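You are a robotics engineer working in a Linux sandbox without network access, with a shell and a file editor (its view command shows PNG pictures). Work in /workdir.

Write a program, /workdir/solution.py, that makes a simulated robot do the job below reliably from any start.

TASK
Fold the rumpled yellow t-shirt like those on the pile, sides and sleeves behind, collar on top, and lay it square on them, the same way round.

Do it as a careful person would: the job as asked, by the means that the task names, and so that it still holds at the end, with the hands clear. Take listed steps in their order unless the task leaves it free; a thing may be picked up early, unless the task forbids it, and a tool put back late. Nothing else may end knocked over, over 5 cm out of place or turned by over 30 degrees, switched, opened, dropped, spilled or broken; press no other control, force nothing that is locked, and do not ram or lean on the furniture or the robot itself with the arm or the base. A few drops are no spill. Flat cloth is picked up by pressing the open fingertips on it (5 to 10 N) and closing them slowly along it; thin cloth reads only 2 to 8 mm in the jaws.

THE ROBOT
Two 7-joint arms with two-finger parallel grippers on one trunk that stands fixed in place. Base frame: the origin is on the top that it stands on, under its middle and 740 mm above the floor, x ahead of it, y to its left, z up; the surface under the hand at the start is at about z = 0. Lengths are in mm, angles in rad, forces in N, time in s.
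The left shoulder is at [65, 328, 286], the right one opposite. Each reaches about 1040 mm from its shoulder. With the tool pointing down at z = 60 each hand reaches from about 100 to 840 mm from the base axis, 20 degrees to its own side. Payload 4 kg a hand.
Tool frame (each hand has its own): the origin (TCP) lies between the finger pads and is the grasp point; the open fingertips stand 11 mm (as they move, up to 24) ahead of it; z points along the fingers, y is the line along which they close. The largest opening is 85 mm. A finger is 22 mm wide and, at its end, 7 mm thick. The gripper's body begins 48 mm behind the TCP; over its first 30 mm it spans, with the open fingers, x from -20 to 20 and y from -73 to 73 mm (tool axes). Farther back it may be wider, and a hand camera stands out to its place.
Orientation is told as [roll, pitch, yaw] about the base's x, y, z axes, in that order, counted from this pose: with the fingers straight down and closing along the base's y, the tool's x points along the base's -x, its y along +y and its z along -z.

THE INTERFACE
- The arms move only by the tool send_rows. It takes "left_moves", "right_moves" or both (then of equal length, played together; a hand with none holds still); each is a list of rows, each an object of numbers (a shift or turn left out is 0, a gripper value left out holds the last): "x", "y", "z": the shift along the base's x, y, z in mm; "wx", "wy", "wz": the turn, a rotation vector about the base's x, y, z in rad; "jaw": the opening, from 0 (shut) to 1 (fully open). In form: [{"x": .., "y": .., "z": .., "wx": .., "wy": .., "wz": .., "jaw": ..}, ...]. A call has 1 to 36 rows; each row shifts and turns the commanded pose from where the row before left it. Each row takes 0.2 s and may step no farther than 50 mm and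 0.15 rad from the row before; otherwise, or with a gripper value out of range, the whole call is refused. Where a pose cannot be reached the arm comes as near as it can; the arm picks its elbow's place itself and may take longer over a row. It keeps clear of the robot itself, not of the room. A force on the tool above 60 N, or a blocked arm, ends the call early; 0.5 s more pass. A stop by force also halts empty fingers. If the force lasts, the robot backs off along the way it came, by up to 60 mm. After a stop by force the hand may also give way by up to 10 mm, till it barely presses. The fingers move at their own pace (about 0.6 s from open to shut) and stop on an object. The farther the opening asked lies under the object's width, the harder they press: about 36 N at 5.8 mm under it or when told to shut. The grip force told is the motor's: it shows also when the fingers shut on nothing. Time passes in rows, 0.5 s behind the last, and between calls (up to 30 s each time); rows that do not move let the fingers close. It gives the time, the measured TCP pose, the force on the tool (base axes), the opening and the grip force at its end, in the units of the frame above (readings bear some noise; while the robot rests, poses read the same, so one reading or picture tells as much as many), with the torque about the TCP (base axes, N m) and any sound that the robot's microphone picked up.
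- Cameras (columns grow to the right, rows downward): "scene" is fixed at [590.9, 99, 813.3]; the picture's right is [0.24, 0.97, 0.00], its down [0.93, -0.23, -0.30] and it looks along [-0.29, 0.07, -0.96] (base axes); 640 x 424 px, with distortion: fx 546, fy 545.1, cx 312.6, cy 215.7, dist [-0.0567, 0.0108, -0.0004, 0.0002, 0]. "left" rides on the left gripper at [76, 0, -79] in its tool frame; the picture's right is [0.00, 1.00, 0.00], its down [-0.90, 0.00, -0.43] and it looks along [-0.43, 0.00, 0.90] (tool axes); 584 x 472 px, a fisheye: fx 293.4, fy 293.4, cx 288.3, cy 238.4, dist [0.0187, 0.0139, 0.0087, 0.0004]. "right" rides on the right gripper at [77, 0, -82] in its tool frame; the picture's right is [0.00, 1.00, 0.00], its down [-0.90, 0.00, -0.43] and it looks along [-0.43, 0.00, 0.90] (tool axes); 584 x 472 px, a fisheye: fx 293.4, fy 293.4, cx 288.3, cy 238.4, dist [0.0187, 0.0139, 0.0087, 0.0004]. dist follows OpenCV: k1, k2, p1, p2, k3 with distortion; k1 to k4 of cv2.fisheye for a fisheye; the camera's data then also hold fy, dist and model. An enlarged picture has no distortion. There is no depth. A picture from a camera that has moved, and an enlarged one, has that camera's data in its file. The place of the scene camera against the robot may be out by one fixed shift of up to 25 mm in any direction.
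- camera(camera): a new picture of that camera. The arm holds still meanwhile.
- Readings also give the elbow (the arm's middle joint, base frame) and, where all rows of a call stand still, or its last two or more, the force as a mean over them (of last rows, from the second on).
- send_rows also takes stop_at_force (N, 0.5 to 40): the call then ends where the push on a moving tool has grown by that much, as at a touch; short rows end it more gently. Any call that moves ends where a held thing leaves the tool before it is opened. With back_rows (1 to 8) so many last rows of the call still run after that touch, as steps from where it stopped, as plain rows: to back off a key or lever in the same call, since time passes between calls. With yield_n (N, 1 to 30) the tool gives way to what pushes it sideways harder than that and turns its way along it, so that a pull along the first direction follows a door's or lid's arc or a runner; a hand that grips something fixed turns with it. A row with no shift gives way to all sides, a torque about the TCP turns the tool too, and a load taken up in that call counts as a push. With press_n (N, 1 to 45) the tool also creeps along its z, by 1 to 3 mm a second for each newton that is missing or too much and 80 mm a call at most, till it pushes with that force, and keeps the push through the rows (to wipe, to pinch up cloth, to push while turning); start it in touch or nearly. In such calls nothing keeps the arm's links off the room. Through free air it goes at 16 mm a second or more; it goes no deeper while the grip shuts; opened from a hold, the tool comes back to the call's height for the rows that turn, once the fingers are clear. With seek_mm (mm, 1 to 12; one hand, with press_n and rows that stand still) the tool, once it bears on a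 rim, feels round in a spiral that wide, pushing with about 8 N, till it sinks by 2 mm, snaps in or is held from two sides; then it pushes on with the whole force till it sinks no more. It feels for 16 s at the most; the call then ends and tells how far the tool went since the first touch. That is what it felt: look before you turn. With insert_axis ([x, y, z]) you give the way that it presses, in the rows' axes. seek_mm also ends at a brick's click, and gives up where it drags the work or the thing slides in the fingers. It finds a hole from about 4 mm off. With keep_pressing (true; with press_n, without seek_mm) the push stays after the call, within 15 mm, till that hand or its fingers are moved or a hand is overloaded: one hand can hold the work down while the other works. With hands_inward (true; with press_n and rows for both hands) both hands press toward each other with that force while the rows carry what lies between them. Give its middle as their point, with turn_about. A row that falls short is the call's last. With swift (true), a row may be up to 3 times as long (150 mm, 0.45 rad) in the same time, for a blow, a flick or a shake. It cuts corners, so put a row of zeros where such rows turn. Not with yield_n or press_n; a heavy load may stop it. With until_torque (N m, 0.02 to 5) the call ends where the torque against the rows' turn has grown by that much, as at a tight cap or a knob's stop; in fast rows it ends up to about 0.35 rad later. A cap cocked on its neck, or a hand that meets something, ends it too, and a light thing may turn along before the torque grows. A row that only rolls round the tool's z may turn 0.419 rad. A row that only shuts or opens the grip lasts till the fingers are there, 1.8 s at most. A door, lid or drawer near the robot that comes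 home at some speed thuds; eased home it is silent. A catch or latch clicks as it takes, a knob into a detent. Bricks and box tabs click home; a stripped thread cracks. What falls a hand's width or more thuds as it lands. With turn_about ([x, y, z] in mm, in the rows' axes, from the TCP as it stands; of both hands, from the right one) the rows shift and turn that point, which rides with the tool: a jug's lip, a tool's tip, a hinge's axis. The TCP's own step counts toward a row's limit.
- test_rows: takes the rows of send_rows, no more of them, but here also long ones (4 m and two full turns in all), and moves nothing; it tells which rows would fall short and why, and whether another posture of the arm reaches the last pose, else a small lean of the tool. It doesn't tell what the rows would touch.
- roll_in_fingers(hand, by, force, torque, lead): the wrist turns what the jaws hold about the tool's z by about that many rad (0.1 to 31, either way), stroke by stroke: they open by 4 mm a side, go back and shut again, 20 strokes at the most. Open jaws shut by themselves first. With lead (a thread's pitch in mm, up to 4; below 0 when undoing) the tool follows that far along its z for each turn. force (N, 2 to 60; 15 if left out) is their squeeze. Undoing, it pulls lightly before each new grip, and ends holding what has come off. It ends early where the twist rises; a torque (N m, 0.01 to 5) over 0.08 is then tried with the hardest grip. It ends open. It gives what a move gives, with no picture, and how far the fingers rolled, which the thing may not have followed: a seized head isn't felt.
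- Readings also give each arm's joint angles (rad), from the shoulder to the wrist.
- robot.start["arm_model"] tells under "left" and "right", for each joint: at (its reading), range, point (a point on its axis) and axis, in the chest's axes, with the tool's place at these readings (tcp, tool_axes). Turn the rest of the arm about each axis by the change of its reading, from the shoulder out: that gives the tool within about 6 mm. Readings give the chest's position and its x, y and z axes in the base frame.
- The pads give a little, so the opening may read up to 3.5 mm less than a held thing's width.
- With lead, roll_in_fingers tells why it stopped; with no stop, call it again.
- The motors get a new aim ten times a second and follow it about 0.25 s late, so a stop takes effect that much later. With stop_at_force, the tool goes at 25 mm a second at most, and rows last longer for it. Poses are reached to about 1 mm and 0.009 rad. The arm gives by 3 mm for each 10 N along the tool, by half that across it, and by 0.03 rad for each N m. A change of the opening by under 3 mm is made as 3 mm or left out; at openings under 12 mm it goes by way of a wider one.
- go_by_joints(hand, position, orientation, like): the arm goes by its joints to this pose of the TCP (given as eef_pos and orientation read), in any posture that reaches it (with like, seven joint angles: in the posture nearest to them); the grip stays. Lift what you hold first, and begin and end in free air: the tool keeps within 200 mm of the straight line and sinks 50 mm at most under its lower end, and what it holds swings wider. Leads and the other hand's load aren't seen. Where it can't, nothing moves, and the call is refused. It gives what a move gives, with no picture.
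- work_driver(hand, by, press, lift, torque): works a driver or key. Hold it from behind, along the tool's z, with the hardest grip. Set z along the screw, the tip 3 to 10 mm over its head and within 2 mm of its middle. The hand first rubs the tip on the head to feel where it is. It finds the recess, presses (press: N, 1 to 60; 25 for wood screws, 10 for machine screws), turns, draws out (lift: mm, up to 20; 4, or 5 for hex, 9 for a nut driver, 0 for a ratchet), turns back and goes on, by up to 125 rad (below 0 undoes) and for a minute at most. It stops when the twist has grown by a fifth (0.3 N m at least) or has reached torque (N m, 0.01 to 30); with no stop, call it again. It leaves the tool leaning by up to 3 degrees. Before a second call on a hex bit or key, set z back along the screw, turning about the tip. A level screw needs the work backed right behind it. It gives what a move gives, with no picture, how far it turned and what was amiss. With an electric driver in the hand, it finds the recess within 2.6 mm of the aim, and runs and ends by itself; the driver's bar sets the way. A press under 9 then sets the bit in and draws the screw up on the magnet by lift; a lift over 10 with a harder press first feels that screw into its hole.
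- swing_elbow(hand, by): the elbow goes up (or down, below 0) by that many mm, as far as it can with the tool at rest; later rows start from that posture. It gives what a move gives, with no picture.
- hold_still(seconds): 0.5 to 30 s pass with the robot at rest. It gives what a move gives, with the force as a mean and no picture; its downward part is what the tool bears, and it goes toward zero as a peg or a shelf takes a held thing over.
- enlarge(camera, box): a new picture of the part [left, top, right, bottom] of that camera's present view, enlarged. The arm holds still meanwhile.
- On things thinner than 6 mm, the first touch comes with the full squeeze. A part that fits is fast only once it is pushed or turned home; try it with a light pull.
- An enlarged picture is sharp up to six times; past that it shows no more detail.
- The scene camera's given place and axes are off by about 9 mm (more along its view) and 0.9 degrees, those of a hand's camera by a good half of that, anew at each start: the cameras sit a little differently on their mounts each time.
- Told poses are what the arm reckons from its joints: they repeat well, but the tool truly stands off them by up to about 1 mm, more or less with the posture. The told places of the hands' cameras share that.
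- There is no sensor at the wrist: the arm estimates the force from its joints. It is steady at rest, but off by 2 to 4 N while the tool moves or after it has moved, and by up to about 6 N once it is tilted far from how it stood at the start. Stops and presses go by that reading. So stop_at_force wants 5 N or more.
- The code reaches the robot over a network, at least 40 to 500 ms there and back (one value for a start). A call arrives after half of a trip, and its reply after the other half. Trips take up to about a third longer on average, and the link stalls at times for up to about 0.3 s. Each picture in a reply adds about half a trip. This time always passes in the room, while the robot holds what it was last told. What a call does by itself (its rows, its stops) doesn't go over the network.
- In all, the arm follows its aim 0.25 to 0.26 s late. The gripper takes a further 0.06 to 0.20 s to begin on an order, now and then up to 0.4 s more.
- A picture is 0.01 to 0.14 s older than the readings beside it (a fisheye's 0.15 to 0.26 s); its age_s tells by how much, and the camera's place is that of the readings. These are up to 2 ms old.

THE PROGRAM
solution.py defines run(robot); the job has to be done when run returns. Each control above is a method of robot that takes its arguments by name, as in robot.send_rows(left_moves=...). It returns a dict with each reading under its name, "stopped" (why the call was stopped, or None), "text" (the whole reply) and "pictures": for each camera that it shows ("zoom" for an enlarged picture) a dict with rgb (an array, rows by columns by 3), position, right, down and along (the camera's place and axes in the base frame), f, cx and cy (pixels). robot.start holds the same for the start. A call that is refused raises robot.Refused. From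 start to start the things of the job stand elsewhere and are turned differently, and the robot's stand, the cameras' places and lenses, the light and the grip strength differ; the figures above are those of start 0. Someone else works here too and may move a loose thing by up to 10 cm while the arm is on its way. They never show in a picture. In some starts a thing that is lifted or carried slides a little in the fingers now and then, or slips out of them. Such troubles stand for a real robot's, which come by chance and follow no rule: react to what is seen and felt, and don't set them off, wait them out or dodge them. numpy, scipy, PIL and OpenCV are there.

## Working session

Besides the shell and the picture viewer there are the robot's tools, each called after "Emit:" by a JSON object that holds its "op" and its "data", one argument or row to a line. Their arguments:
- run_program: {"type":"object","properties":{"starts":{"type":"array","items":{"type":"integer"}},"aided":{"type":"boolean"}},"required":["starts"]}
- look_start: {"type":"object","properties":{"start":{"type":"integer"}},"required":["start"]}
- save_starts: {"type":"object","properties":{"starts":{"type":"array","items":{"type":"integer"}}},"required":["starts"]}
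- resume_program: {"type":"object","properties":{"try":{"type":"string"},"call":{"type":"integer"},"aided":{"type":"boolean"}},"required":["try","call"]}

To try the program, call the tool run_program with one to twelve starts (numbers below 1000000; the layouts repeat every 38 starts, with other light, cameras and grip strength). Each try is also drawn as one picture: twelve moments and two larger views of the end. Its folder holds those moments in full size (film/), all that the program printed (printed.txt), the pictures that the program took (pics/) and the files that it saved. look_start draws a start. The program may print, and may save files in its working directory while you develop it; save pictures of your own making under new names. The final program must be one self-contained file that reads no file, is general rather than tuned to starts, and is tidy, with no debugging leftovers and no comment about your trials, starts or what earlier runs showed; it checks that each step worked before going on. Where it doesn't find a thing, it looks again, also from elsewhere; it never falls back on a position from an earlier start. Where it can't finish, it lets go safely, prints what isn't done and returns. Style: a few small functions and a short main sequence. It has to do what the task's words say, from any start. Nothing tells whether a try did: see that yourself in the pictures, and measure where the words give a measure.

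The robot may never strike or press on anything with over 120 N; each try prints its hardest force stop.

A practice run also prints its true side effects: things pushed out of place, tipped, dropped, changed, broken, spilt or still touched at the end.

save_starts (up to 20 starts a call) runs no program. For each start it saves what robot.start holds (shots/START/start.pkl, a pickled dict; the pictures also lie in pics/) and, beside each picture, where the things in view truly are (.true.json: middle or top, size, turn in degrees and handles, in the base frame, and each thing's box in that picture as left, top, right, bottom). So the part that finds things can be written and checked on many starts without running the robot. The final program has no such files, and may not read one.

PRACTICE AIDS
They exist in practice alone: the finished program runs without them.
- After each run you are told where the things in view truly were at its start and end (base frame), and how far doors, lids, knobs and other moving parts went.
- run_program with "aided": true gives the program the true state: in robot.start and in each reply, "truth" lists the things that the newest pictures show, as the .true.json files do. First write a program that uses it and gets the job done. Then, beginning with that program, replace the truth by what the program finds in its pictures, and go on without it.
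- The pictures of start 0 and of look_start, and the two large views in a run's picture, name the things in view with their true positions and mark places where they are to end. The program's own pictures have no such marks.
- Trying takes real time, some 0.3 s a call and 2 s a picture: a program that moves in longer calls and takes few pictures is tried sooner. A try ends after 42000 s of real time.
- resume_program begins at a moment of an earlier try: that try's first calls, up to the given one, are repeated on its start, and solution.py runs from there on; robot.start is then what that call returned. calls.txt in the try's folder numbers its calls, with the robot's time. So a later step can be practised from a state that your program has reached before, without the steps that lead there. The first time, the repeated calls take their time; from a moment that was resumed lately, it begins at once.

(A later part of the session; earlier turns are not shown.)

```bash
cd /workdir/dev; ls -la; wc -l p*.py; cat p5_steps.py
```

```text
total 160
drwxr-xr-x 3 agent agent  4096 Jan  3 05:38 .
drwxr-xr-x 8 agent agent  4096 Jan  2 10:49 ..
-rw-r--r-- 1 agent agent  1283 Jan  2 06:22 e2.py
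-rw-r--r-- 1 agent agent  1656 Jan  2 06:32 e3.py
-rw-r--r-- 1 agent agent  7568 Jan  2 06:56 e4.py
-rw-r--r-- 1 agent agent  8543 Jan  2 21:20 e5.py
-rw-r--r-- 1 agent agent  2692 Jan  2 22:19 e6.py
-rw-r--r-- 1 agent agent  9426 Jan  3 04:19 e7.py
-rw-r--r-- 1 agent agent 13162 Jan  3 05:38 e8.py
-rw-r--r-- 1 agent agent   235 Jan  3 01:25 ed.py
-rw-r--r-- 1 agent agent  4238 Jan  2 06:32 lib0.py
-rw-r--r-- 1 agent agent   725 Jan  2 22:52 mk.py
-rw-r--r-- 1 agent agent   734 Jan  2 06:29 mont.py
drwxr-xr-x 2 agent agent  4096 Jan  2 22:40 old
-rw-r--r-- 1 agent agent  3007 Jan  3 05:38 p0_debug.py
-rw-r--r-- 1 agent agent  4789 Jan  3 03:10 p1_vision.py
-rw-r--r-- 1 agent agent 15654 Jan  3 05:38 p2_motion.py
-rw-r--r-- 1 agent agent  8407 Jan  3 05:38 p3_look.py
-rw-r--r-- 1 agent agent  6400 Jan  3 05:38 p4_plan.py
-rw-r--r-- 1 agent agent 16846 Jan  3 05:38 p5_steps.py
   35 p0_debug.py
  122 p1_vision.py
  303 p2_motion.py
  160 p3_look.py
  106 p4_plan.py
  344 p5_steps.py
 1070 total


# ---------------------------------------------------------------- handling cloth

def pinch(bench, paths, outs, jaw, steady):
    """Press the open fingers on the cloth's edge and close them. When steady, the inner finger stays put."""
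    arms = bench.arms

    def opened(share, lift=0):
        aims = {}
        for (hand, path), out in zip(paths.items(), outs):
            closing = left_of(toward(path[0, 3]))
            slide = steady * 42 * jaw * share * closing * np.sign(closing @ out)
            aims[hand] = path[0] + [*slide, lift + bench.floor(path[0, :2]), 0, 0, 0, jaw * share]
        return aims
    arms.straighten()
    if not (arms.travel(opened(1, 100)) and arms.move(opened(1))):
        raise Missed('the hands did not get to the cloth')
    arms.move(*map(opened, [1] * 5 + list(np.linspace(1, 0, 12 if steady else 5)[1:])), press_n=7)
    if not all(map(arms.holds, paths)):
        raise Missed('a pinch missed the cloth')


def follow(arms, paths, step=46):
    """Take the held cloth along the paths, leaving out a station that an arm can't get to."""
    stations = [dict(zip(paths, aims)) for aims in zip(*paths.values())][1:]
    while stations and not arms.move(*stations, step=step) and not arms.now['stopped']:
        gaps = [sum(length(aim[:3] - arms.at(h)[:3]) for h, aim in station.items()) for station in stations]
        stations = stations[np.argmin(gaps) + 1:]
    if arms.now['stopped'] or not all(map(arms.holds, paths)):
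        raise Trouble(arms.now['stopped'] or 'the cloth slipped from the fingers')


def let_go(arms, hands, stroke=None):
    """Open the fingers a little and draw them out, by a stroke that smooths the cloth or else the way they point, then up."""
    back = {h: 40 * arms.turn(h).apply([0, 0, 1]) if stroke is None else stroke for h in hands}
    arms.move(*({h: arms.at(h, share * back[h] + [0, 0, lift], jaw=0.33) for h in hands}
                for share, lift in ((0, 0), (1, 0), (1, 90))))


def shift_cloth(bench, track, jaw=0.55, steady=False, step=46, stroke=None):
    """Pinch at the start of a track, follow it and let go."""
    paths = easiest(bench.arms, track)
    log('track', __import__('inspect').stack()[1].function, float(awkward(bench.arms, track)), *[f'{h}: {np.round(p[0], 2).tolist()} -> {np.round(p[-1], 2).tolist()}' for h, p in paths.items()])  #D
    pinch(bench, paths, toward(track[0, :, 3] - np.pi / 2), jaw, steady)
    follow(bench.arms, paths, step)
    let_go(bench.arms, paths, stroke)


def frame_between(grips):
    """The frame midway between two grips, with the second on its left."""
    return np.r_[grips.mean(0), heading(grips[1] - grips[0]) - np.pi / 2]


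# ---------------------------------------------------------------- spreading the shirt out

def edge_grip(bench, shirt, side, line, upper, slope):
    """A grip on the upper or lower half, in the shirt's frame, where it lies beyond a line; and its outward direction."""
    along, beyond = shirt.rim[:, 0], side * shirt.rim[:, 1] - line
    free = (bench.room(shirt.outline) > 15) & (bench.pile.distance(shirt.outline) > 38) & (beyond > CFG.get('least', 11)) & (along > 28)
    free &= along > 0.5 * bench.long if upper else along < 0.45 * bench.long
    if not free.any():
        return None
    best = np.argmax(np.where(free, beyond + slope * along * (beyond[free].max() > BITE), -np.inf))
    out = unit([0, side] + upper * bends(shirt.rim)[1][best])
    return shirt.rim[best] - min(BITE - 3, beyond[best] + 6) * out, out


def far_corners(bench, shirt):
    """Grips at the two corners of the outline that lie farthest apart, and their outward directions."""
    found = corners(shirt.outline)
    found = found[bench.room(shirt.outline[found]) > 10]
    if len(found) < 2:
        raise Trouble('the shirt shows no corners')
    gaps = length(shirt.outline[found, None] - shirt.outline[None, found])
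    pair = found[list(np.unravel_index(np.argmax(gaps), gaps.shape))]
    outs = bends(shirt.outline)[1][pair]
    return shirt.outline[pair] - BITE * outs, outs


def sleeves(bench, shirt):
    """Grips at both sleeves and their outward directions; at far corners where a sleeve can't be got at."""
    found = [edge_grip(bench, shirt, side, 0, True, 0) for side in SIDES]
    if None in found:
        return far_corners(bench, shirt)
    grips, outs = np.array(found).swapaxes(0, 1)
    return shirt.point(grips), turned(outs, shirt.place[2])


def open_out(bench, shirt, grips, outs, turn_over=None):
    """Lift the shirt by two grips, draw it taut and lay it down, so that the hem lies free."""
    arms = bench.arms
    wide = grips.mean(0) + unit(grips - grips.mean(0)) * max(length(grips[1] - grips[0]) / 2, 130)
    paths = easiest(arms, pose([grips, wide], [[PINCH_HEIGHT], [106]], heading(outs) + np.pi / 2))
    way = 0 if turn_over is None else int((list(paths)[0] == 'right') != turn_over)
    log('tips', grips, outs, *paths, turn_over, way)  #D
    pinch(bench, paths, outs, 0.55, True)
    follow(arms, paths)

    def abreast(width):
        return {h: pose([450, side * width / 2], 376, np.pi) for h, side in zip(HANDS, (1, -1))}
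    arms.move(abreast(length(wide[1] - wide[0]) + 20 if turn_over is None else 2.2 * bench.half))
    arms.move(abreast(600), stop_at_force=6)
    width = length(arms.at('left')[:2] - arms.at('right')[:2]) - 25

    def laying(place):
        return ways(arms, bench.open_track(np.array([450, 0, np.pi * (1 - way)]), width, place))[way]
    place = bench.best_spreading(lambda place: laying(place)[1])
    paths = laying(place)[0]
    arms.move(abreast(width))
    follow(arms, paths)
    let_go(arms, HANDS)
    shirt.see(ahead(place, 0.35 * bench.long)[:2])


def take_off(bench, shirt):
    """Lift the shirt off the pile by its shoulders, so that it falls open, and lay it on the table."""
    pile = bench.pile
    start = np.r_[pile.middle + pile.up * 0.3 * pile.long, heading(pile.up)]
    run = 0.5 * bench.long

    def track(place, turn):
        return carrying(OUTWARD * 68, [[1, 0]] * 2, ahead(start, 0, turn), ahead(place, run), shirt_lay(0.92 * bench.long, run, 0, 40))
    place = bench.best_place(bench.hem_room, lambda place: np.minimum(*(awkward(bench.arms, track(place, t)) for t in (0, np.pi))))
    shift_cloth(bench, min((track(place, t) for t in (0, np.pi)), key=lambda t: awkward(bench.arms, t)))
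    shirt.see(place[:2])


def lay_out(bench, shirt):
    """Take the hem's corners and lay the shirt at the site; tells whether the hands can do that from here."""
    arms, rim = bench.arms, shirt.rim
    tips = rim[[np.argmax(np.where(rim[:, 0] < 100, side * rim[:, 1] - rim[:, 0], -np.inf)) for side in SIDES]]
    grips = shirt.point(tips - NIP * unit(OUTWARD - [1, 0]))
    track = bench.hem_track(frame_between(grips), bench.site, length(grips[1] - grips[0]) + CFG.get('taut', 4))
    log('hemcost', float(awkward(arms, track)))  #D
    if awkward(arms, track) > awkward(arms, bench.hem_track(bench.site, bench.site)) + 25:
        return False
    shift_cloth(bench, track)
    shirt.see(ahead(bench.site, 0.45 * bench.long)[:2])
    return True


def shoulders(bench, shirt):
    """How far from the hem the shoulders lie; it is reckoned where they hang over the table's edge."""
    if bench.room(shirt.point([[shirt.ends(y)[1], y] for y in (-55, 55)])).max() < 12:
        return bench.long
    return shirt.rim[:, 0].max()


def spread(bench, shirt):
    """Get the shirt to lie flat and face down at the site. The more tries it takes, the less is asked of its hem."""
    at_site = False
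    for wanted in np.linspace(0.95, 0.9, CFG.get('tries', 9)):
        fill = shirt.find_hem(1.7 * bench.half, bench.room)
        face_up = at_site and shirt.shows_print()
        square = fill > wanted and not face_up
        if at_site and square and shoulders(bench, shirt) > wanted * bench.long:
            return
        try:
            at_site = square and lay_out(bench, shirt)
            if bench.pile.distance(shirt.middle) < -30:
                take_off(bench, shirt)
            elif not at_site and fill > 0.85:
                open_out(bench, shirt, *sleeves(bench, shirt), face_up)
            elif not at_site:
                open_out(bench, shirt, *far_corners(bench, shirt))
        except Trouble as why:
            log('TROUBLE', why)  #D
            at_site = False
            let_go(bench.arms, HANDS)
            shirt.see()
    raise Trouble('the shirt does not come to lie flat')


# ---------------------------------------------------------------- folding and stacking

BODY = np.arange(40.0, 221, 20)


def fold(bench, shirt, grips, ends, outs, land, stroke, pull=0.0):
    """Fold the cloth from grips over to ends, both in the shirt's frame, and stroke on over it by a length and a rise.
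    With a pull, a higher arch first draws the shirt back by that much."""
    track = folding(grips, ends, outs, land)
    if pull:
        track[0, :, 0] += pull
        track[2, :, 2] = length(ends - grips) / 2
        track, shirt.place = np.delete(track, 1, 0), ahead(shirt.place, -pull)
    onward = turned(unit((ends - grips).sum(0)), shirt.place[2])
    shift_cloth(bench, placed(track, shirt.place), steady=True, stroke=np.r_[stroke[0] * onward, stroke[1]])


def fold_side(bench, shirt, side, levels=BODY):
    """Fold one side with its sleeve on to the back, and tuck in what still sticks out."""
    line, other = bench.pile.width / 2 + CFG.get('line', 2), int(side < 0)
    before = np.array([shirt.edges(level)[other] for level in levels])
    for _ in range(3):
        edge = np.clip(np.median([side * shirt.edges(level)[1 - other] for level in levels]), line, line + 8)
        found = [g for upper in (False, True) if (g := edge_grip(bench, shirt, side, edge, upper, 0.5 * upper - 0.2))]
        if not found:
            return
        grips, outs = np.array(found).swapaxes(0, 1)
        crease = line - np.interp(grips[:, 0] / bench.long, [0.1, 0.7], CFG.get('bulge', [6, 0]))
        ends = np.column_stack([grips[:, 0], side * np.minimum(2 * crease - side * grips[:, 1], side * grips[:, 1] - 25)])
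        land = np.where((grips[:, 0] < 0.45 * bench.long) & (levels is BODY), 10, CFG.get('sland', 20))
        log('side', side, grips, ends)  #D
        try:
            fold(bench, shirt, grips, ends, outs, land, CFG.get('sstroke', (36, 16)))
        except Trouble as why:
            log('TROUBLE', why)  #D
            let_go(bench.arms, HANDS)
        shirt.see()
        shirt.align(levels, [shirt.edges(level)[other] for level in levels] - before)
        log('edges', [shirt.edges(v).round().tolist() for v in (15, 60, 120, 200, 270, 330, 380)], shirt.ends(0), shirt.rim[:, 1].min(), shirt.rim[:, 1].max())  #D


def centre(bench, shirt):
    """Set the frame's x on the flat shirt's middle line, through the body and, where it shows, the neck."""
    shirt.align(BODY, [shirt.edges(level).mean() for level in BODY])
    rim = shirt.rim
    if shoulders(bench, shirt) == rim[:, 0].max():
        neck = rim[[np.argmax(np.where(abs(rim[:, 1] - 55 * side) < 40, rim[:, 0], 0)) for side in SIDES]].mean(0)
        log('neck', neck)  #D
        shirt.align([*BODY, *[neck[0]] * 5], [*0 * BODY, *[neck[1]] * 5])


def fold_sides(bench, shirt):
    """Fold both sides in, so that the shirt is as wide as the pile."""
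    centre(bench, shirt)
    log('flat', shirt.place * [1, 1, 57.3], shirt.edges(120), shirt.ends(0), shirt.rim[:, 0].max())  #D
    for side in SIDES:
        fold_side(bench, shirt, side)
    if np.any(abs(np.ptp([shirt.edges(level) for level in BODY], axis=1) - bench.pile.width) > 35):
        raise Trouble('the sides did not fold to the width of the pile')


def fold_half(bench, shirt):
    """Fold the hem up to the shoulders, so that the shirt is as long as the pile."""
    levels = np.linspace(40, min(shirt.ends(0)[1] - 50, 340), 12)
    shirt.align(levels, np.clip([shirt.edges(level) for level in levels], -110, 110).mean(1))
    across = SIDES * (bench.pile.width / 2 - 22)
    grips = np.array([[shirt.ends(y)[0] + BITE, y] for y in across])
    top = shoulders(bench, shirt)
    crease = top - bench.pile.long
    pull = next((p for p in range(0, 200, 10) if bench.room(shirt.point([[top - 15 - p, y] for y in across])).min() > 0), 200)
    ends = np.column_stack([[2 * crease - BITE - CFG.get('loss', 32)] * 2, across])
    log('half', shirt.place * [1, 1, 57.3], grips, ends, float(pull))  #D
    fold(bench, shirt, grips, ends, np.array([[-1.0, 0]] * 2), CFG.get('land', 26), CFG.get('stroke', (50, 10)), pull)
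    shirt.see(shirt.point([crease + bench.pile.long / 2, 0]), 10)
    shirt.place = ahead(shirt.place, shirt.ends(0)[0])
    log('packet', shirt.rim.min(0), shirt.rim.max(0), [shirt.ends(v).round().tolist() for v in (-70, 0, 70)])  #D
    for side in SIDES:
        fold_side(bench, shirt, side, BODY / 2)
    if np.any(abs(np.ptp(shirt.rim, axis=0) - [bench.pile.long, bench.pile.width + 10]) > 35):
        raise Trouble('the shirt did not fold to the size of the pile')


def stack(bench, shirt):
    """Take the packet by its fold and lay it face up on the pile."""
    on_pile = bench.pile.distance(shirt.middle) < 0
    if not on_pile:
        bench.pile = bench.arms.pile = Pile(find(bench.arms, PILE, bench.pile.middle, bench.pile.top)[0])
    across = np.arange(-60, 61, 15)
    slope, crease = np.polyfit(across, [shirt.ends(y)[0] for y in across], 1)
    long = bench.pile.long if on_pile else shirt.rim[:, 0].max() - crease
    right, left = np.median([shirt.edges(crease + share * long) for share in (0.15, 0.3, 0.45, 0.6, 0.75)], 0)
    start = np.r_[shirt.point([crease, (right + left) / 2]), shirt.place[2] - np.arctan(slope) / 2]
    tracks, costs = bench.packet_tracks(start, [long, left - right], on_pile)
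    log('carry', costs, float(slope), long, left - right)  #D
    shift_cloth(bench, tracks[np.argmin(costs)], CFG.get('pjaw', 0.5), step=30)


def inspect(bench, shirt):
    """Look at the stacked shirt; tells by how much its worst edge is off the pile's."""
    pile = bench.pile
    shirt.see(pile.middle, pile.top + np.array([4, 26]))
    shirt.place = np.r_[pile.middle, heading(pile.up)]
    sides = np.median([shirt.edges(level) for level in range(-70, 61, 10)], 0)
    ends = np.array([np.median([shirt.ends(y)[0] for y in (-60, 0, 60)]), shirt.rim[:, 0].max()])
    low = turned(outline(patch(shirt.pics, YELLOW, pile.top + 8)) - pile.middle, -heading(pile.up))
    loose = max(side * (np.percentile(low[(side * low[:, 1] > 50) & (abs(low[:, 0]) < 90), 1], [50 + 50 * side, 50 + 10 * side]) @ [1, -1]) for side in SIDES)
    log('end', sides, ends, 'loose', float(loose)); truth('end', bench.arms.seen)  #D
    end_pictures(bench.arms, pile)  #D
    if abs(np.ptp(sides) - pile.width) > 28 or loose > 18 or CFG.pop('redo', 0):
        raise Trouble('the shirt on the pile is not neat')
    return max(*abs(sides - SIDES * pile.width / 2), *abs(ends - SIDES * pile.long / 2)) + CFG.pop('relay', 0)


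def persist(step, bench, shirt):
    """Do a step; after a pinch that missed, look again and repeat it."""
    for _ in range(2):
        with suppress(Missed):
            return step(bench, shirt)
        log('MISSED')  #D
        let_go(bench.arms, HANDS)
        shirt.see(z=4 + bench.floor(shirt.middle))
    step(bench, shirt)


def fold_and_stack(bench, shirt):
    """The whole job, from however the shirt lies."""
    shirt.see()
    spread(bench, shirt)
    fold_sides(bench, shirt)
    persist(fold_half, bench, shirt)
    for _ in range(3):
        persist(stack, bench, shirt)
        if inspect(bench, shirt) < 22:
            return
    raise Trouble('the shirt does not lie square on the pile')


def survey(arms):
    """Find the shirt, the pile and the table's edges."""
    shirt = Shirt(arms)
    for hand in HANDS:
        calibrate(arms, hand, shirt.middle)
    pics = [pic for spot in SURVEY for pic in look(arms, spot)]
    seen = patch(pics, PILE, 30)
    pile = Pile(find(arms, PILE, GRID[seen].mean(0) if seen.any() else SURVEY[0], 30)[0])
    bench = Bench(arms, table_room(pics, arms.posts), pile)
    log('costs', np.array(bench.folding_cost(bench.site, True))); show_bench(bench, pics)  #D
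    return bench, shirt


def run(robot):
    configure(robot)  #D
    arms = Arms(robot)
    arms.unwind()
    bench = None
    for _ in range(CFG.get('rounds', 2)):
        try:
            if not bench:
                bench, shirt = survey(arms)
            fold_and_stack(bench, shirt)
            arms.travel({})
            return
        except (Trouble, robot.Refused) as why:
            log('TROUBLE', why)  #D
            trouble = why
            let_go(arms, HANDS)
        except Exception:  #D
            return log('CRASH', __import__('traceback').format_exc())  #D
    arms.travel({})
    print('Not done:', trouble)
```

```bash
cd /workdir/dev; cat p1_vision.py p0_debug.py p2_motion.py
```

```text
"""Fold the rumpled yellow t-shirt like those on the pile and lay it on them."""
from contextlib import suppress

import cv2
import numpy as np
from scipy import ndimage
from scipy.spatial.transform import Rotation

HANDS = ('left', 'right')
CELL, ORIGIN, SHAPE = 2.0, np.array([-260.0, -800.0]), (740, 800)
GRID = ORIGIN + CELL * np.moveaxis(np.indices(SHAPE), 0, -1)
UNSEEN, OTHER, WOOD, YELLOW, PILE = range(5)


def unit(v):
    return v / (np.linalg.norm(v, axis=-1, keepdims=True) + 1e-9)


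def heading(v):
    return np.arctan2(v[..., 1], v[..., 0])


def toward(angle):
    return np.stack([np.cos(angle), np.sin(angle)], -1)


def left_of(v):
    return np.stack([-v[..., 1], v[..., 0]], -1)


def length(v):
    return np.linalg.norm(v, axis=-1)


def wrap(angle):
    return (angle + np.pi) % (2 * np.pi) - np.pi


def turned(v, angle):
    return v * np.cos(angle)[..., None] + left_of(v) * np.sin(angle)[..., None]


def excess(amount, scale):
    """A cost that is 0 up to a limit and 1 where the limit is passed by scale."""
    return (np.maximum(amount, 0) / scale) ** 2


# ---------------------------------------------------------------- pictures

def project(pic, points):
    """Pixel places of points in the base frame; negative where a point can't be seen."""
    d = points - pic['position']
    x, y, z = d @ pic['right'], d @ pic['down'], d @ pic['along']
    off_axis = np.arctan2(np.hypot(x, y), z)
    scale = off_axis * np.polyval([*pic['dist'][::-1], 1], off_axis ** 2) / (np.hypot(x, y) + 1e-9)
    seen = off_axis < 1.3
    u, v = pic['f'] * x * scale + pic['cx'], pic['fy'] * y * scale + pic['cy']
    return np.where(seen, u, -99).astype('f4'), np.where(seen, v, -99).astype('f4')


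def from_above(pic, image, z, blend=cv2.INTER_NEAREST):
    """An image that goes with the picture, as a map of the level plane at height z."""
    return cv2.remap(image, *project(pic, np.dstack([GRID, np.full(SHAPE, z)])), blend)


def hsv_of(pic):
    return cv2.split(cv2.cvtColor(cv2.GaussianBlur(pic['rgb'].astype('f4') / 255, (0, 0), 0.7), cv2.COLOR_RGB2HSV))


def label(pic):
    """Sort the pixels by colour. Colours count from the table's, which takes out a colour cast."""
    hue, sat, val = hsv_of(pic)
    tint, level = hue + 25 * sat, sat + 0.6 * val
    woody = (hue > 15) & (tint < 52) & (sat > 0.2) & (sat < 0.56) & (level > 0.7)
    if woody.sum() < 500:
        return np.full(hue.shape, UNSEEN, 'u1')
    wood_hue, wood_sat, wood_val, wood_tint, wood_level = (np.median(a[woody]) for a in (hue, sat, val, tint, level))
    labels = np.full(hue.shape, OTHER, 'u1')
    labels[(abs(tint - wood_tint) < 11) & (level > wood_level - 0.19) & (sat < wood_sat + 0.2)] = WOOD
    labels[(hue > 85) & (hue < 250) & (sat > np.interp(val, [0.6, 0.9], [0.2, 0.12])) & (val > 0.2)] = PILE
    vivid = sat > np.interp(val, [0.15, 0.6, 0.85, 0.96], [0.55, 0.33, 0.22, 0.08])
    pale = (val > 1.03 * wood_val) & (hue > wood_hue + 12) & (hue < 100) & (sat > 0.05) & (sat < 0.3) & (hue + 200 * sat < 125)
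    labels[(tint > wood_tint + 9.5) & (hue > wood_hue + 4) & (hue < 72) & vivid | pale | (val > 0.97) & (sat < 0.12)] = YELLOW
    rows, columns = np.indices(hue.shape)
    labels[(rows > pic['cy'] + 0.17 * pic['f']) | (np.hypot(rows - pic['cy'], columns - pic['cx']) > pic['f'])] = UNSEEN
    return labels


def blob(mask):
    """The largest patch of a map, with its holes filled."""
    mask = cv2.morphologyEx(mask.astype('u1'), cv2.MORPH_OPEN, np.ones((3, 3), 'u1'))
    count, parts, stats, _ = cv2.connectedComponentsWithStats(mask)
    if count < 2:
        return mask > 0
    return ndimage.binary_fill_holes(parts == 1 + np.argmax(stats[1:, cv2.CC_STAT_AREA]))


def area(mask):
    return mask.sum() * CELL ** 2


def outline(mask):
    """The rim of a patch as points 2 mm apart, counter-clockwise."""
    rim = max(cv2.findContours(mask.astype('u1'), cv2.RETR_EXTERNAL, cv2.CHAIN_APPROX_NONE)[0], key=len)
    rim = ndimage.gaussian_filter1d(ORIGIN + CELL * rim[:, 0, ::-1], 1.0, axis=0, mode='wrap')
    if np.sum(left_of(rim) * np.roll(rim, -1, 0)) < 0:
        rim = rim[::-1]
    rim = np.vstack([rim, rim[:1]])
    run = np.r_[0, np.cumsum(length(np.diff(rim, axis=0)))]
    at = np.arange(0, run[-1], 2.0)
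    return np.column_stack([np.interp(at, run, rim[:, i]) for i in (0, 1)])


def bends(rim, span=12):
    """For each point of a rim, how far it turns there (convex above 0) and the outward direction."""
    before, after = unit(rim - np.roll(rim, span, 0)), unit(np.roll(rim, -span, 0) - rim)
    return wrap(heading(after) - heading(before)), -left_of(unit(before + after))


def corners(rim, least=0.6):
    turn, _ = bends(rim)
    return np.flatnonzero((turn == ndimage.maximum_filter1d(turn, 21, mode='wrap')) & (turn > least))
import time as _time  #D
_T0 = _time.time(); _N = [0]; _E = [0]; CFG = {}  #D
def log(*a):  #D
    with open('log.txt', 'a') as f: print(*[np.round(x, 2).tolist() if isinstance(x, (np.ndarray, float)) else x for x in a], file=f)  #D
def show(name, pic, mask=None, marks=(), z=4):  #D
    im = from_above(pic, pic['rgb'], z, cv2.INTER_LINEAR)[..., ::-1].copy()  #D
    if mask is not None: cv2.drawContours(im, cv2.findContours(mask.astype('u1'), cv2.RETR_EXTERNAL, cv2.CHAIN_APPROX_NONE)[0], -1, (255, 0, 0), 1)  #D
    for m in marks: cv2.circle(im, tuple(int(v) for v in ((np.array(m)[:2] - ORIGIN) / CELL)[::-1]), 3, (0, 0, 255), -1)  #D
    c = np.argwhere(mask).mean(0).astype(int) if mask is not None and mask.any() else np.array([330, 400])  #D
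    im = np.pad(im, ((160, 160), (160, 160), (0, 0)))[c[0]:c[0] + 320, c[1]:c[1] + 320][::-1, ::-1]  #D
    _N[0] += 1; cv2.imwrite(f'd{_N[0]:02d}_{name}.png', im)  #D
def truth(tag, r):  #D
    for t in r.get('truth', []):  #D
        log('   TRUE', tag, *[f'{k}={v}' for k, v in t.items() if k not in ('box', 'tilt')])  #D
def show_bench(b, pics):  #D
    im = np.zeros((*SHAPE, 3), 'u1')  #D
    for p in pics[::-1]:  #D
        ok = from_above(p, p['labels'], 0) > 0; im[ok] = from_above(p, p['rgb'], 0, cv2.INTER_LINEAR)[ok][..., ::-1]  #D
    im[abs(b.room_map) < 3] = (0, 0, 255); im[abs(b.pile.distance(GRID)) < 2] = (255, 0, 255)  #D
    h = np.array([[0, 158], [262, 158], [270, 205], [385, 160], [428, 60], [412, 0.]]); h = turned(np.vstack([h, (h * [1, -1])[::-1]]), b.site[2]) + b.site[:2]  #D
    cv2.polylines(im, [((h - ORIGIN) / CELL)[:, ::-1].astype('i4')], True, (255, 0, 0), 2)  #D
    _N[0] += 1; cv2.imwrite(f'd{_N[0]:02d}_bench.png', im[60:700, 80:720][::-1, ::-1])  #D
def end_pictures(arms, pile):  #D
    pic = arms.picture('left'); u, v = project(pic, np.r_[pile.middle, pile.top][None]); r = pic['f'] * 170 / length(pic['position'] - np.r_[pile.middle, 50])  #D
    box = [int(max(0, u[0] - r)), int(max(0, v[0] - r)), int(min(583, u[0] + r)), int(min(471, v[0] + r))]  #D
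    _E[0] += 1; cv2.imwrite(f'z_end{_E[0]}.png', arms.robot.enlarge(camera='left', box=box)['pictures']['zoom']['rgb'][..., ::-1])  #D
    out = unit(pile.middle - arms.arm['right'].foot); side = left_of(pile.up); side = side * np.sign(side @ out); d = unit(side + 0.4 * out)  #D
    if arms.travel({'right': pose(pile.middle - 240 * d, 70, heading(d) + np.pi, 1.1 * d, 1)}):  #D
        pic = arms.picture('right'); u, v = project(pic, np.r_[pile.middle, pile.top][None]); r = pic['f'] * 160 / length(pic['position'] - np.r_[pile.middle, 50])  #D
        box = [int(max(0, u[0] - r)), int(max(0, v[0] - r * 0.55)), int(min(583, u[0] + r)), int(min(471, v[0] + r * 0.55))]  #D
        cv2.imwrite(f'z_side{_E[0]}.png', arms.robot.enlarge(camera='right', box=box)['pictures']['zoom']['rgb'][..., ::-1])  #D
    arms.travel({})  #D
VARIANTS = [{}]  #D
def configure(robot):  #D
    CFG.update(VARIANTS[variant(robot) % len(VARIANTS)]); log('cfg', CFG)  #D


# ---------------------------------------------------------------- the arms

TIP = 24
LEAST_SPAN = 262


class Trouble(Exception):
    """A step went wrong; the shirt has to be looked at afresh."""


class Missed(Trouble):
    """A pinch got no cloth, so the shirt lies much as it did."""


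def pose(xy, z, yaw=0.0, lean=(0.0, 0.0), jaw=0.0):
    """An aim for a hand's fingertips, or an array of them. lean is the fingers' level direction, as long as their tilt."""
    xy, lean = np.asarray(xy, float), np.asarray(lean, float)
    return np.stack(np.broadcast_arrays(xy[..., 0], xy[..., 1], z, yaw, lean[..., 0], lean[..., 1], jaw), -1)


def turn_of(aim):
    tilt = np.stack([aim[..., 5], -aim[..., 4], 0 * aim[..., 3]], -1)
    return Rotation.from_rotvec(tilt) * Rotation.from_rotvec(aim[..., 3:4] * [0, 0, 1])


def raised(level, angle):
    """The direction that rises by an angle from a level one."""
    return np.concatenate([unit(level) * np.cos(angle)[..., None], np.sin(angle)[..., None]], -1)


def pointing(aim):
    return raised(aim[..., 4:6], length(aim[..., 4:6]) - np.pi / 2)


def between(a, b, shares):
    return a[..., None, :] + (b - a)[..., None, :] * np.array(shares)[:, None]


class Arm:
    """The build of one arm: what it reaches and where its links then are, with the elbow up."""

    def __init__(self, start, hand):
        model = start['arm_model'][hand]
        joints = np.array(model['point'])
        self.shoulder = np.r_[joints[0, :2], joints[1, 2]] + start['chest position']
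        self.foot = self.shoulder[:2]
        self.upper, self.fore, self.hand = length(np.diff([*joints[1::2], model['tcp']], axis=0)) + [0, 0, TIP]

    def elbow_and_wrist(self, aims):
        wrist = aims[..., :3] - self.hand * pointing(aims)
        out = wrist - self.shoulder
        span = length(out)
        kink = np.arccos(np.clip((span ** 2 + self.upper ** 2 - self.fore ** 2) / (2 * span * self.upper), -1, 1))
        return self.shoulder + self.upper * raised(out[..., :2], np.arcsin(out[..., 2] / span) + kink), wrist

    def shortfall(self, aims):
        """By about how many mm each aim lies beyond what shoulder, elbow and wrist allow."""
        elbow, wrist = self.elbow_and_wrist(aims)
        span = length(wrist - self.shoulder)
        bend = np.arccos(np.clip(np.sum(unit(wrist - elbow) * pointing(aims), -1), -1, 1))
        return np.maximum.reduce([span - (self.upper + self.fore - 17), LEAST_SPAN - span, 300 * (bend - 1.8)])

    def within_reach(self, aims):
        """The aims, each leant from or toward the shoulder as little as reaching it takes."""
        flat = aims.reshape(-1, 7).copy()
        cramped = length(self.elbow_and_wrist(flat)[1] - self.shoulder) < LEAST_SPAN
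        step = pose([0, 0], 0, lean=unit(flat[:, :2] - self.foot) * np.where(cramped, -0.015, 0.025)[:, None])
        short = self.shortfall(flat)
        leaning = np.flatnonzero(short > 0)
        while len(leaning):
            less = self.shortfall(flat[leaning] + step[leaning])
            gain = less < short[leaning] - 0.3
            leaning, less = leaning[gain], less[gain]
            flat[leaning] += step[leaning]
            short[leaning] = less
            leaning = leaning[less > 0]
        return flat.reshape(aims.shape)

    def free_yaw(self, aims):
        """The yaw at which the last joint stands in the middle of its range."""
        return heading(self.elbow_and_wrist(aims)[1][..., :2] - self.foot) + np.pi

    def spine(self, aims):
        """Points along the arm, from the fingers back."""
        elbow, wrist = self.elbow_and_wrist(aims)
        return np.concatenate([between(aims[..., :3], wrist, [0.2, 0.5, 0.75, 1]),
                               between(wrist, elbow, [0.25, 0.5, 0.75, 1]),
                               between(elbow, self.shoulder, [0.25, 0.5, 0.75])], -2)


class Arms:
    """Both arms: their readings, moves through lists of aims, and their cameras."""

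    def __init__(self, robot):
        self.robot, self.now = robot, robot.start
        self.arm = {h: Arm(robot.start, h) for h in HANDS}
        self.posts = np.array([robot.start['chest position'][:2], *(a.foot for a in self.arm.values())])
        self.yaw, self.jaw = dict.fromkeys(HANDS, np.pi), dict.fromkeys(HANDS, 1.0)
        self.camera_error = {h: np.zeros(3) for h in HANDS}
        self.pile = None

    def turn(self, hand):
        return Rotation.from_euler('xyz', self.now[hand + '_orientation'])

    def at(self, hand, shift=(0, 0, 0), z=None, jaw=None):
        """The hand's present pose as an aim, with the given changes."""
        fingers = self.turn(hand).apply([0, 0, -1])
        place = self.now[hand + '_eef_pos'] + TIP * fingers + shift
        aim = pose(place[:2], place[2] if z is None else z, 0, unit(fingers[:2]) * np.arccos(min(-fingers[2], 1)),
                   self.jaw[hand] if jaw is None else jaw)
        aim[3] = self.yaw[hand] + wrap((turn_of(aim).inv() * self.turn(hand)).as_rotvec()[2] - self.yaw[hand])
        return aim

    def holds(self, hand):
        return self.now[hand + '_gripper_width'] > 1.0

    def rows(self, legs, step):
        """Rows that take the hands through the legs, each a dict with an aim for every hand that moves."""
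        last = {h: self.at(h) for h in legs[0]}
        sent, rows = dict(last), {h: [] for h in last}
        for leg in legs:
            fine = np.array([[sent[h], *self.arm[h].within_reach(np.linspace(last[h], leg[h], 41)[1:])] for h in leg])
            change = np.diff(fine, axis=1)
            effort = np.maximum(length(change[..., :3]) / step, (abs(change[..., 3]) + length(change[..., 4:6])) / 0.145)
            done = np.r_[0, np.cumsum(effort.max(0) + 1e-6)]
            marks = np.linspace(0, done[-1], int(done[-1]) + 2)
            for h, path in zip(leg, fine):
                path = np.column_stack([np.interp(marks, done, column) for column in path.T])
                steps = np.hstack([np.diff(path[:, :3] - TIP * pointing(path), axis=0),
                                   (turn_of(path[1:]) * turn_of(path[:-1]).inv()).as_rotvec()])
                rows[h] += [dict(zip(('x', 'y', 'z', 'wx', 'wy', 'wz', 'jaw'), map(float, [*s, leg[h][6]]))) for s in steps]
                sent[h], last[h] = path[-1], leg[h]
        return rows

    def move(self, *legs, step=46, **options):
        """Go through the legs; tells whether the hands got to the end."""
        rows = self.rows(legs, step)
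        for h, aim in legs[-1].items():
            self.jaw[h] = aim[6]
        for first in range(0, len(rows[next(iter(rows))]), 36):
            self.now = self.robot.send_rows(**{h + '_moves': r[first:first + 36] for h, r in rows.items()}, **options)
            self.note(len(rows[next(iter(rows))][first:first + 36]))  #D
            for h in rows:
                self.yaw[h] = self.arm[h].free_yaw(self.at(h))
            if self.now['stopped'] or 'out of reach' in self.now['text']:
                return False
        return True

    def note(self, n=0):  #D
        import inspect; r = self.now  #D
        extra = [l[:230] for l in r['text'].split('\n') if not l.startswith(('left_', 'right_', 'chest', 'time', 'left joints', 'right joints'))]  #D
        log(f"  {inspect.stack()[2].function}[{n}] t={r['time']} r={_time.time() - _T0:.0f}", *[f"{h[0]}:{np.round(r[h + '_eef_pos']).astype(int).tolist()} F{np.round(r[h + '_wrist_force']).astype(int).tolist()} w{r[h + '_gripper_width']} q{r[h + '_joint angles'][2]:.1f},{r[h + '_joint angles'][6]:.1f}" for h in HANDS], *extra)  #D

    def rest_aim(self, hand):
        return pose(self.arm[hand].foot * [1, 1.15] + [330, 0], 376, np.pi, jaw=1)

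    def travel(self, aims):
        """Take the hands to their aims, or to rest; they draw apart on the way, to turn clear of each other."""
        aims = {h: aims.get(h, self.rest_aim(h)) for h in HANDS}
        apart = np.array([0.4, 0.4, 0.4, 0, 0.4, 0.4, 0])
        legs = [{h: aim + apart * (self.rest_aim(h) - aim) for h, aim in end.items()}
                for end in ({h: self.at(h) for h in HANDS}, aims)]
        return self.move(*legs, aims, aims, aims) or self.move(aims, aims, aims)

    def unwind(self):
        """Bring both arms into a posture with the elbow up and the last joint free to turn either way."""
        for hand in HANDS:
            with suppress(self.robot.Refused):
                self.now = self.robot.go_by_joints(hand=hand, position=(self.rest_aim(hand)[:3] + [0, 0, TIP]).tolist(),
                                                   orientation=[0, 0, np.pi], like=[0, 0.3, 0, 1.4, 0, 1.4, 0])
            self.yaw[hand] = np.pi

    def straighten(self):
        """Unwind the arms where an elbow has drifted to the side."""
        if max(abs(self.now[h + '_joint angles'][2]) for h in HANDS) > CFG.get('drift', 0.5):
            self.travel({})
            self.unwind()

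    def picture(self, hand):
        """A labelled picture from the hand's camera, with the robot's own links blanked out."""
        reply = self.robot.camera(camera=hand)
        self.seen = reply  #D
        pic = dict(reply['pictures'][hand])
        pic['position'] = pic['position'] - self.turn(hand).apply(self.camera_error[hand])
        pic['labels'] = label(pic)
        links = [[[*self.posts[0], 0], [*self.posts[0], 600]]]
        for h, arm in self.arm.items():
            joints = [[*arm.foot, 0], arm.shoulder, self.now[h + '_elbow'], arm.elbow_and_wrist(self.at(h))[1]]
            links += zip(joints, joints[1:] + [self.at(h)[:3]] * (h != hand))
        points = np.vstack([np.linspace(a, b, 12) for a, b in links])
        for u, v, far in zip(*project(pic, points), length(points - pic['position'])):
            if u != -99:
                cv2.circle(pic['labels'], (int(u), int(v)), int(pic['f'] * 62 / far), UNSEEN, -1)
        return pic


# ---------------------------------------------------------------- choosing how to move

TWISTS = np.array([0, 0.4, -0.4, 0.8, -0.8])
PINCH_HEIGHT = 5


def best_yaws(arm, path, other):
    """Of the yaws that make much the same grip, the best for the wrist's range, a level pinch and the other hand."""
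    off = path[..., 3] - arm.free_yaw(path)
    twists = np.tile(TWISTS, 2)
    middle = (off.max(-1) + off.min(-1))[..., None] / 2
    shifts = wrap(middle + twists + np.repeat([0, np.pi], len(TWISTS))) - middle
    yaws = path[..., None, :, 3] + shifts[..., None]
    roll = abs(off[..., None, :] + shifts[..., None]).max(-1)
    cost = excess(roll - 2.6, 0.15) + excess(roll - 1.2, 1.5) + excess(abs(twists), 0.5)
    cost += excess(abs(np.sum(left_of(toward(yaws[..., 0])) * path[..., :1, 4:6], -1)) - 0.04, 0.08)
    if other is not None:
        gap = (other - path)[..., None, :, :2]
        camera = yaws + np.pi - heading(gap)
        cost += excess(100 * np.cos(camera) + 50 * abs(np.sin(camera)) - length(gap) / 2, 8).max(-1)
    return np.take_along_axis(shifts, cost.argmin(-1)[..., None], -1), cost.min(-1)


def fitted(arms, wishes):
    """The hands' paths as the arms can follow them, and how awkward that is; under about 3 is easy."""
    paths = {h: arms.arm[h].within_reach(wish) for h, wish in wishes.items()}
    spines = {h: arms.arm[h].spine(path) for h, path in paths.items()}
    cost = 0
    for hand, path in paths.items():
        shift, yaw_cost = best_yaws(arms.arm[hand], path, next((p for h, p in paths.items() if h != hand), None))
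        path[..., 3] += shift
        forced = length(path[..., 4:6] - wishes[hand][..., 4:6])
        cost += yaw_cost + excess(forced[..., 0], 0.25) + excess(forced[..., -1], 0.6) + excess(forced.max(-1), 1.0)
        cost += excess(arms.arm[hand].shortfall(path).max(-1), 4) + excess(70 - path[..., 0].min(-1), 20)
        to_posts = length(spines[hand][..., None, :2] - arms.posts)
        cost += excess(125 - to_posts[..., 0].min((-1, -2)), 15) + excess(140 - to_posts[..., :3, 1:].min((-1, -2, -3)), 15)
        if arms.pile:
            way = between(path[..., :-1, :3], path[..., 1:, :3], [0, 0.5, 1])
            cost += excess(np.minimum(50 - arms.pile.distance(way[..., :2]), arms.pile.top + 3 - way[..., 2]).max((-1, -2)), 4)
    if len(paths) == 2:
        gaps = length(spines['left'][..., :, None, :] - spines['right'][..., None, :, :]).min(-1)
        apart = length(paths['left'][..., :2] - paths['right'][..., :2])[..., None]
        for wanted, scale in ((175, 14), (260, 90)):
            cost += excess((np.clip(apart - 5, 130, wanted) - gaps).max((-1, -2)), scale)
    return paths, cost


def ways(arms, track):
    """Both ways to share a track's grips out among the hands. A track holds aims by station and by grip."""
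    return [fitted(arms, {h: track[..., i, :] for i, h in enumerate(hands[:track.shape[-2]])})
            for hands in (HANDS, HANDS[::-1])]


def awkward(arms, track):
    return np.minimum(*(cost for _, cost in ways(arms, track)))


def easiest(arms, track):
    return min(ways(arms, track), key=lambda way: way[1])[0]


def placed(track, place):
    """A track given in a frame of its own, in the base frame. A place is x, y and a heading, or an array of them."""
    place = place[..., None, None, :]
    return pose(turned(track[..., :2], place[..., 2]) + place[..., :2], track[..., 2], track[..., 3] + place[..., 2],
                turned(track[..., 4:6], place[..., 2]))


def ahead(place, distance, turn=0.0):
    """The place that lies that far along a place's x, turned by an angle."""
    return np.concatenate([place[..., :2] + toward(place[..., 2]) * distance, place[..., 2:] + turn], -1)


def folding(grips, ends, outs, land, stations=7):
    """A track that takes each grip, pinched along its outward direction, over in an arch to its end."""
    way = ends - grips
    t = np.linspace(0, 1, stations)[:, None]
    z = PINCH_HEIGHT + (land - PINCH_HEIGHT) * t + 0.375 * length(way) * np.sin(np.pi * t)
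    return pose(grips + way * (1 - np.cos(np.pi * t[..., None])) / 2, z, heading(outs) + np.pi / 2,
                -CFG.get('fold_lean', 0.4) * t[..., None] * unit(way))


def carrying(grips, outs, start, end, lay):
    """A track that lifts cloth by grips fixed in a frame, takes the frame from start to end and lays the cloth down
    behind it. lay tells for the last stations how far short of the end they are, their height and their backward lean."""
    start, end = np.broadcast_arrays(start, end)
    end = np.concatenate([end[..., :2], start[..., 2:] + wrap(end[..., 2:] - start[..., 2:])], -1)
    back, z, lean = np.transpose(lay)
    z, lean = np.r_[PINCH_HEIGHT, [z[0] + 15] * 3, z], np.r_[np.array([0, 0, 1 / 3, 2 / 3]) * lean[0], lean]
    places = np.stack([ahead(end, -distance) for distance in back], -2)
    places = np.concatenate([between(start, places[..., 0, :], [0, 0, 1 / 3, 2 / 3]), places], -2)
    held = pose(grips, z[:, None], heading(outs) + np.pi / 2, lean[:, None, None] * [-1, 0])
    return placed(held[:, None], places)[..., 0, :, :]


def shirt_lay(hang, run, lean, spare=0):
    """The stations that lay down cloth of a hanging length, or longer by spare, while the hands go on by run."""
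    return [[run + 30 + spare, hang + 6 + spare, 0], [run - 10, hang - 39, 0.2 * lean], [run / 2, hang - run / 2 - 9, 0.6 * lean],
            [30, hang - run + 21, lean], [0, 8, lean]]


def packet_lay(hang, floor):
    lean, bow, drag = CFG.get('lean', 0.6), CFG.get('bow', 28), CFG.get('drag', 2)
    return [[hang + drag + 22, floor + hang + 30, lean], [hang + drag, floor + hang - 2, lean],
            [0.6 * hang, floor + 0.6 * hang + bow, lean], [28, floor + 20 + bow, lean], [0, floor + CFG.get('high', 24), lean]]
```

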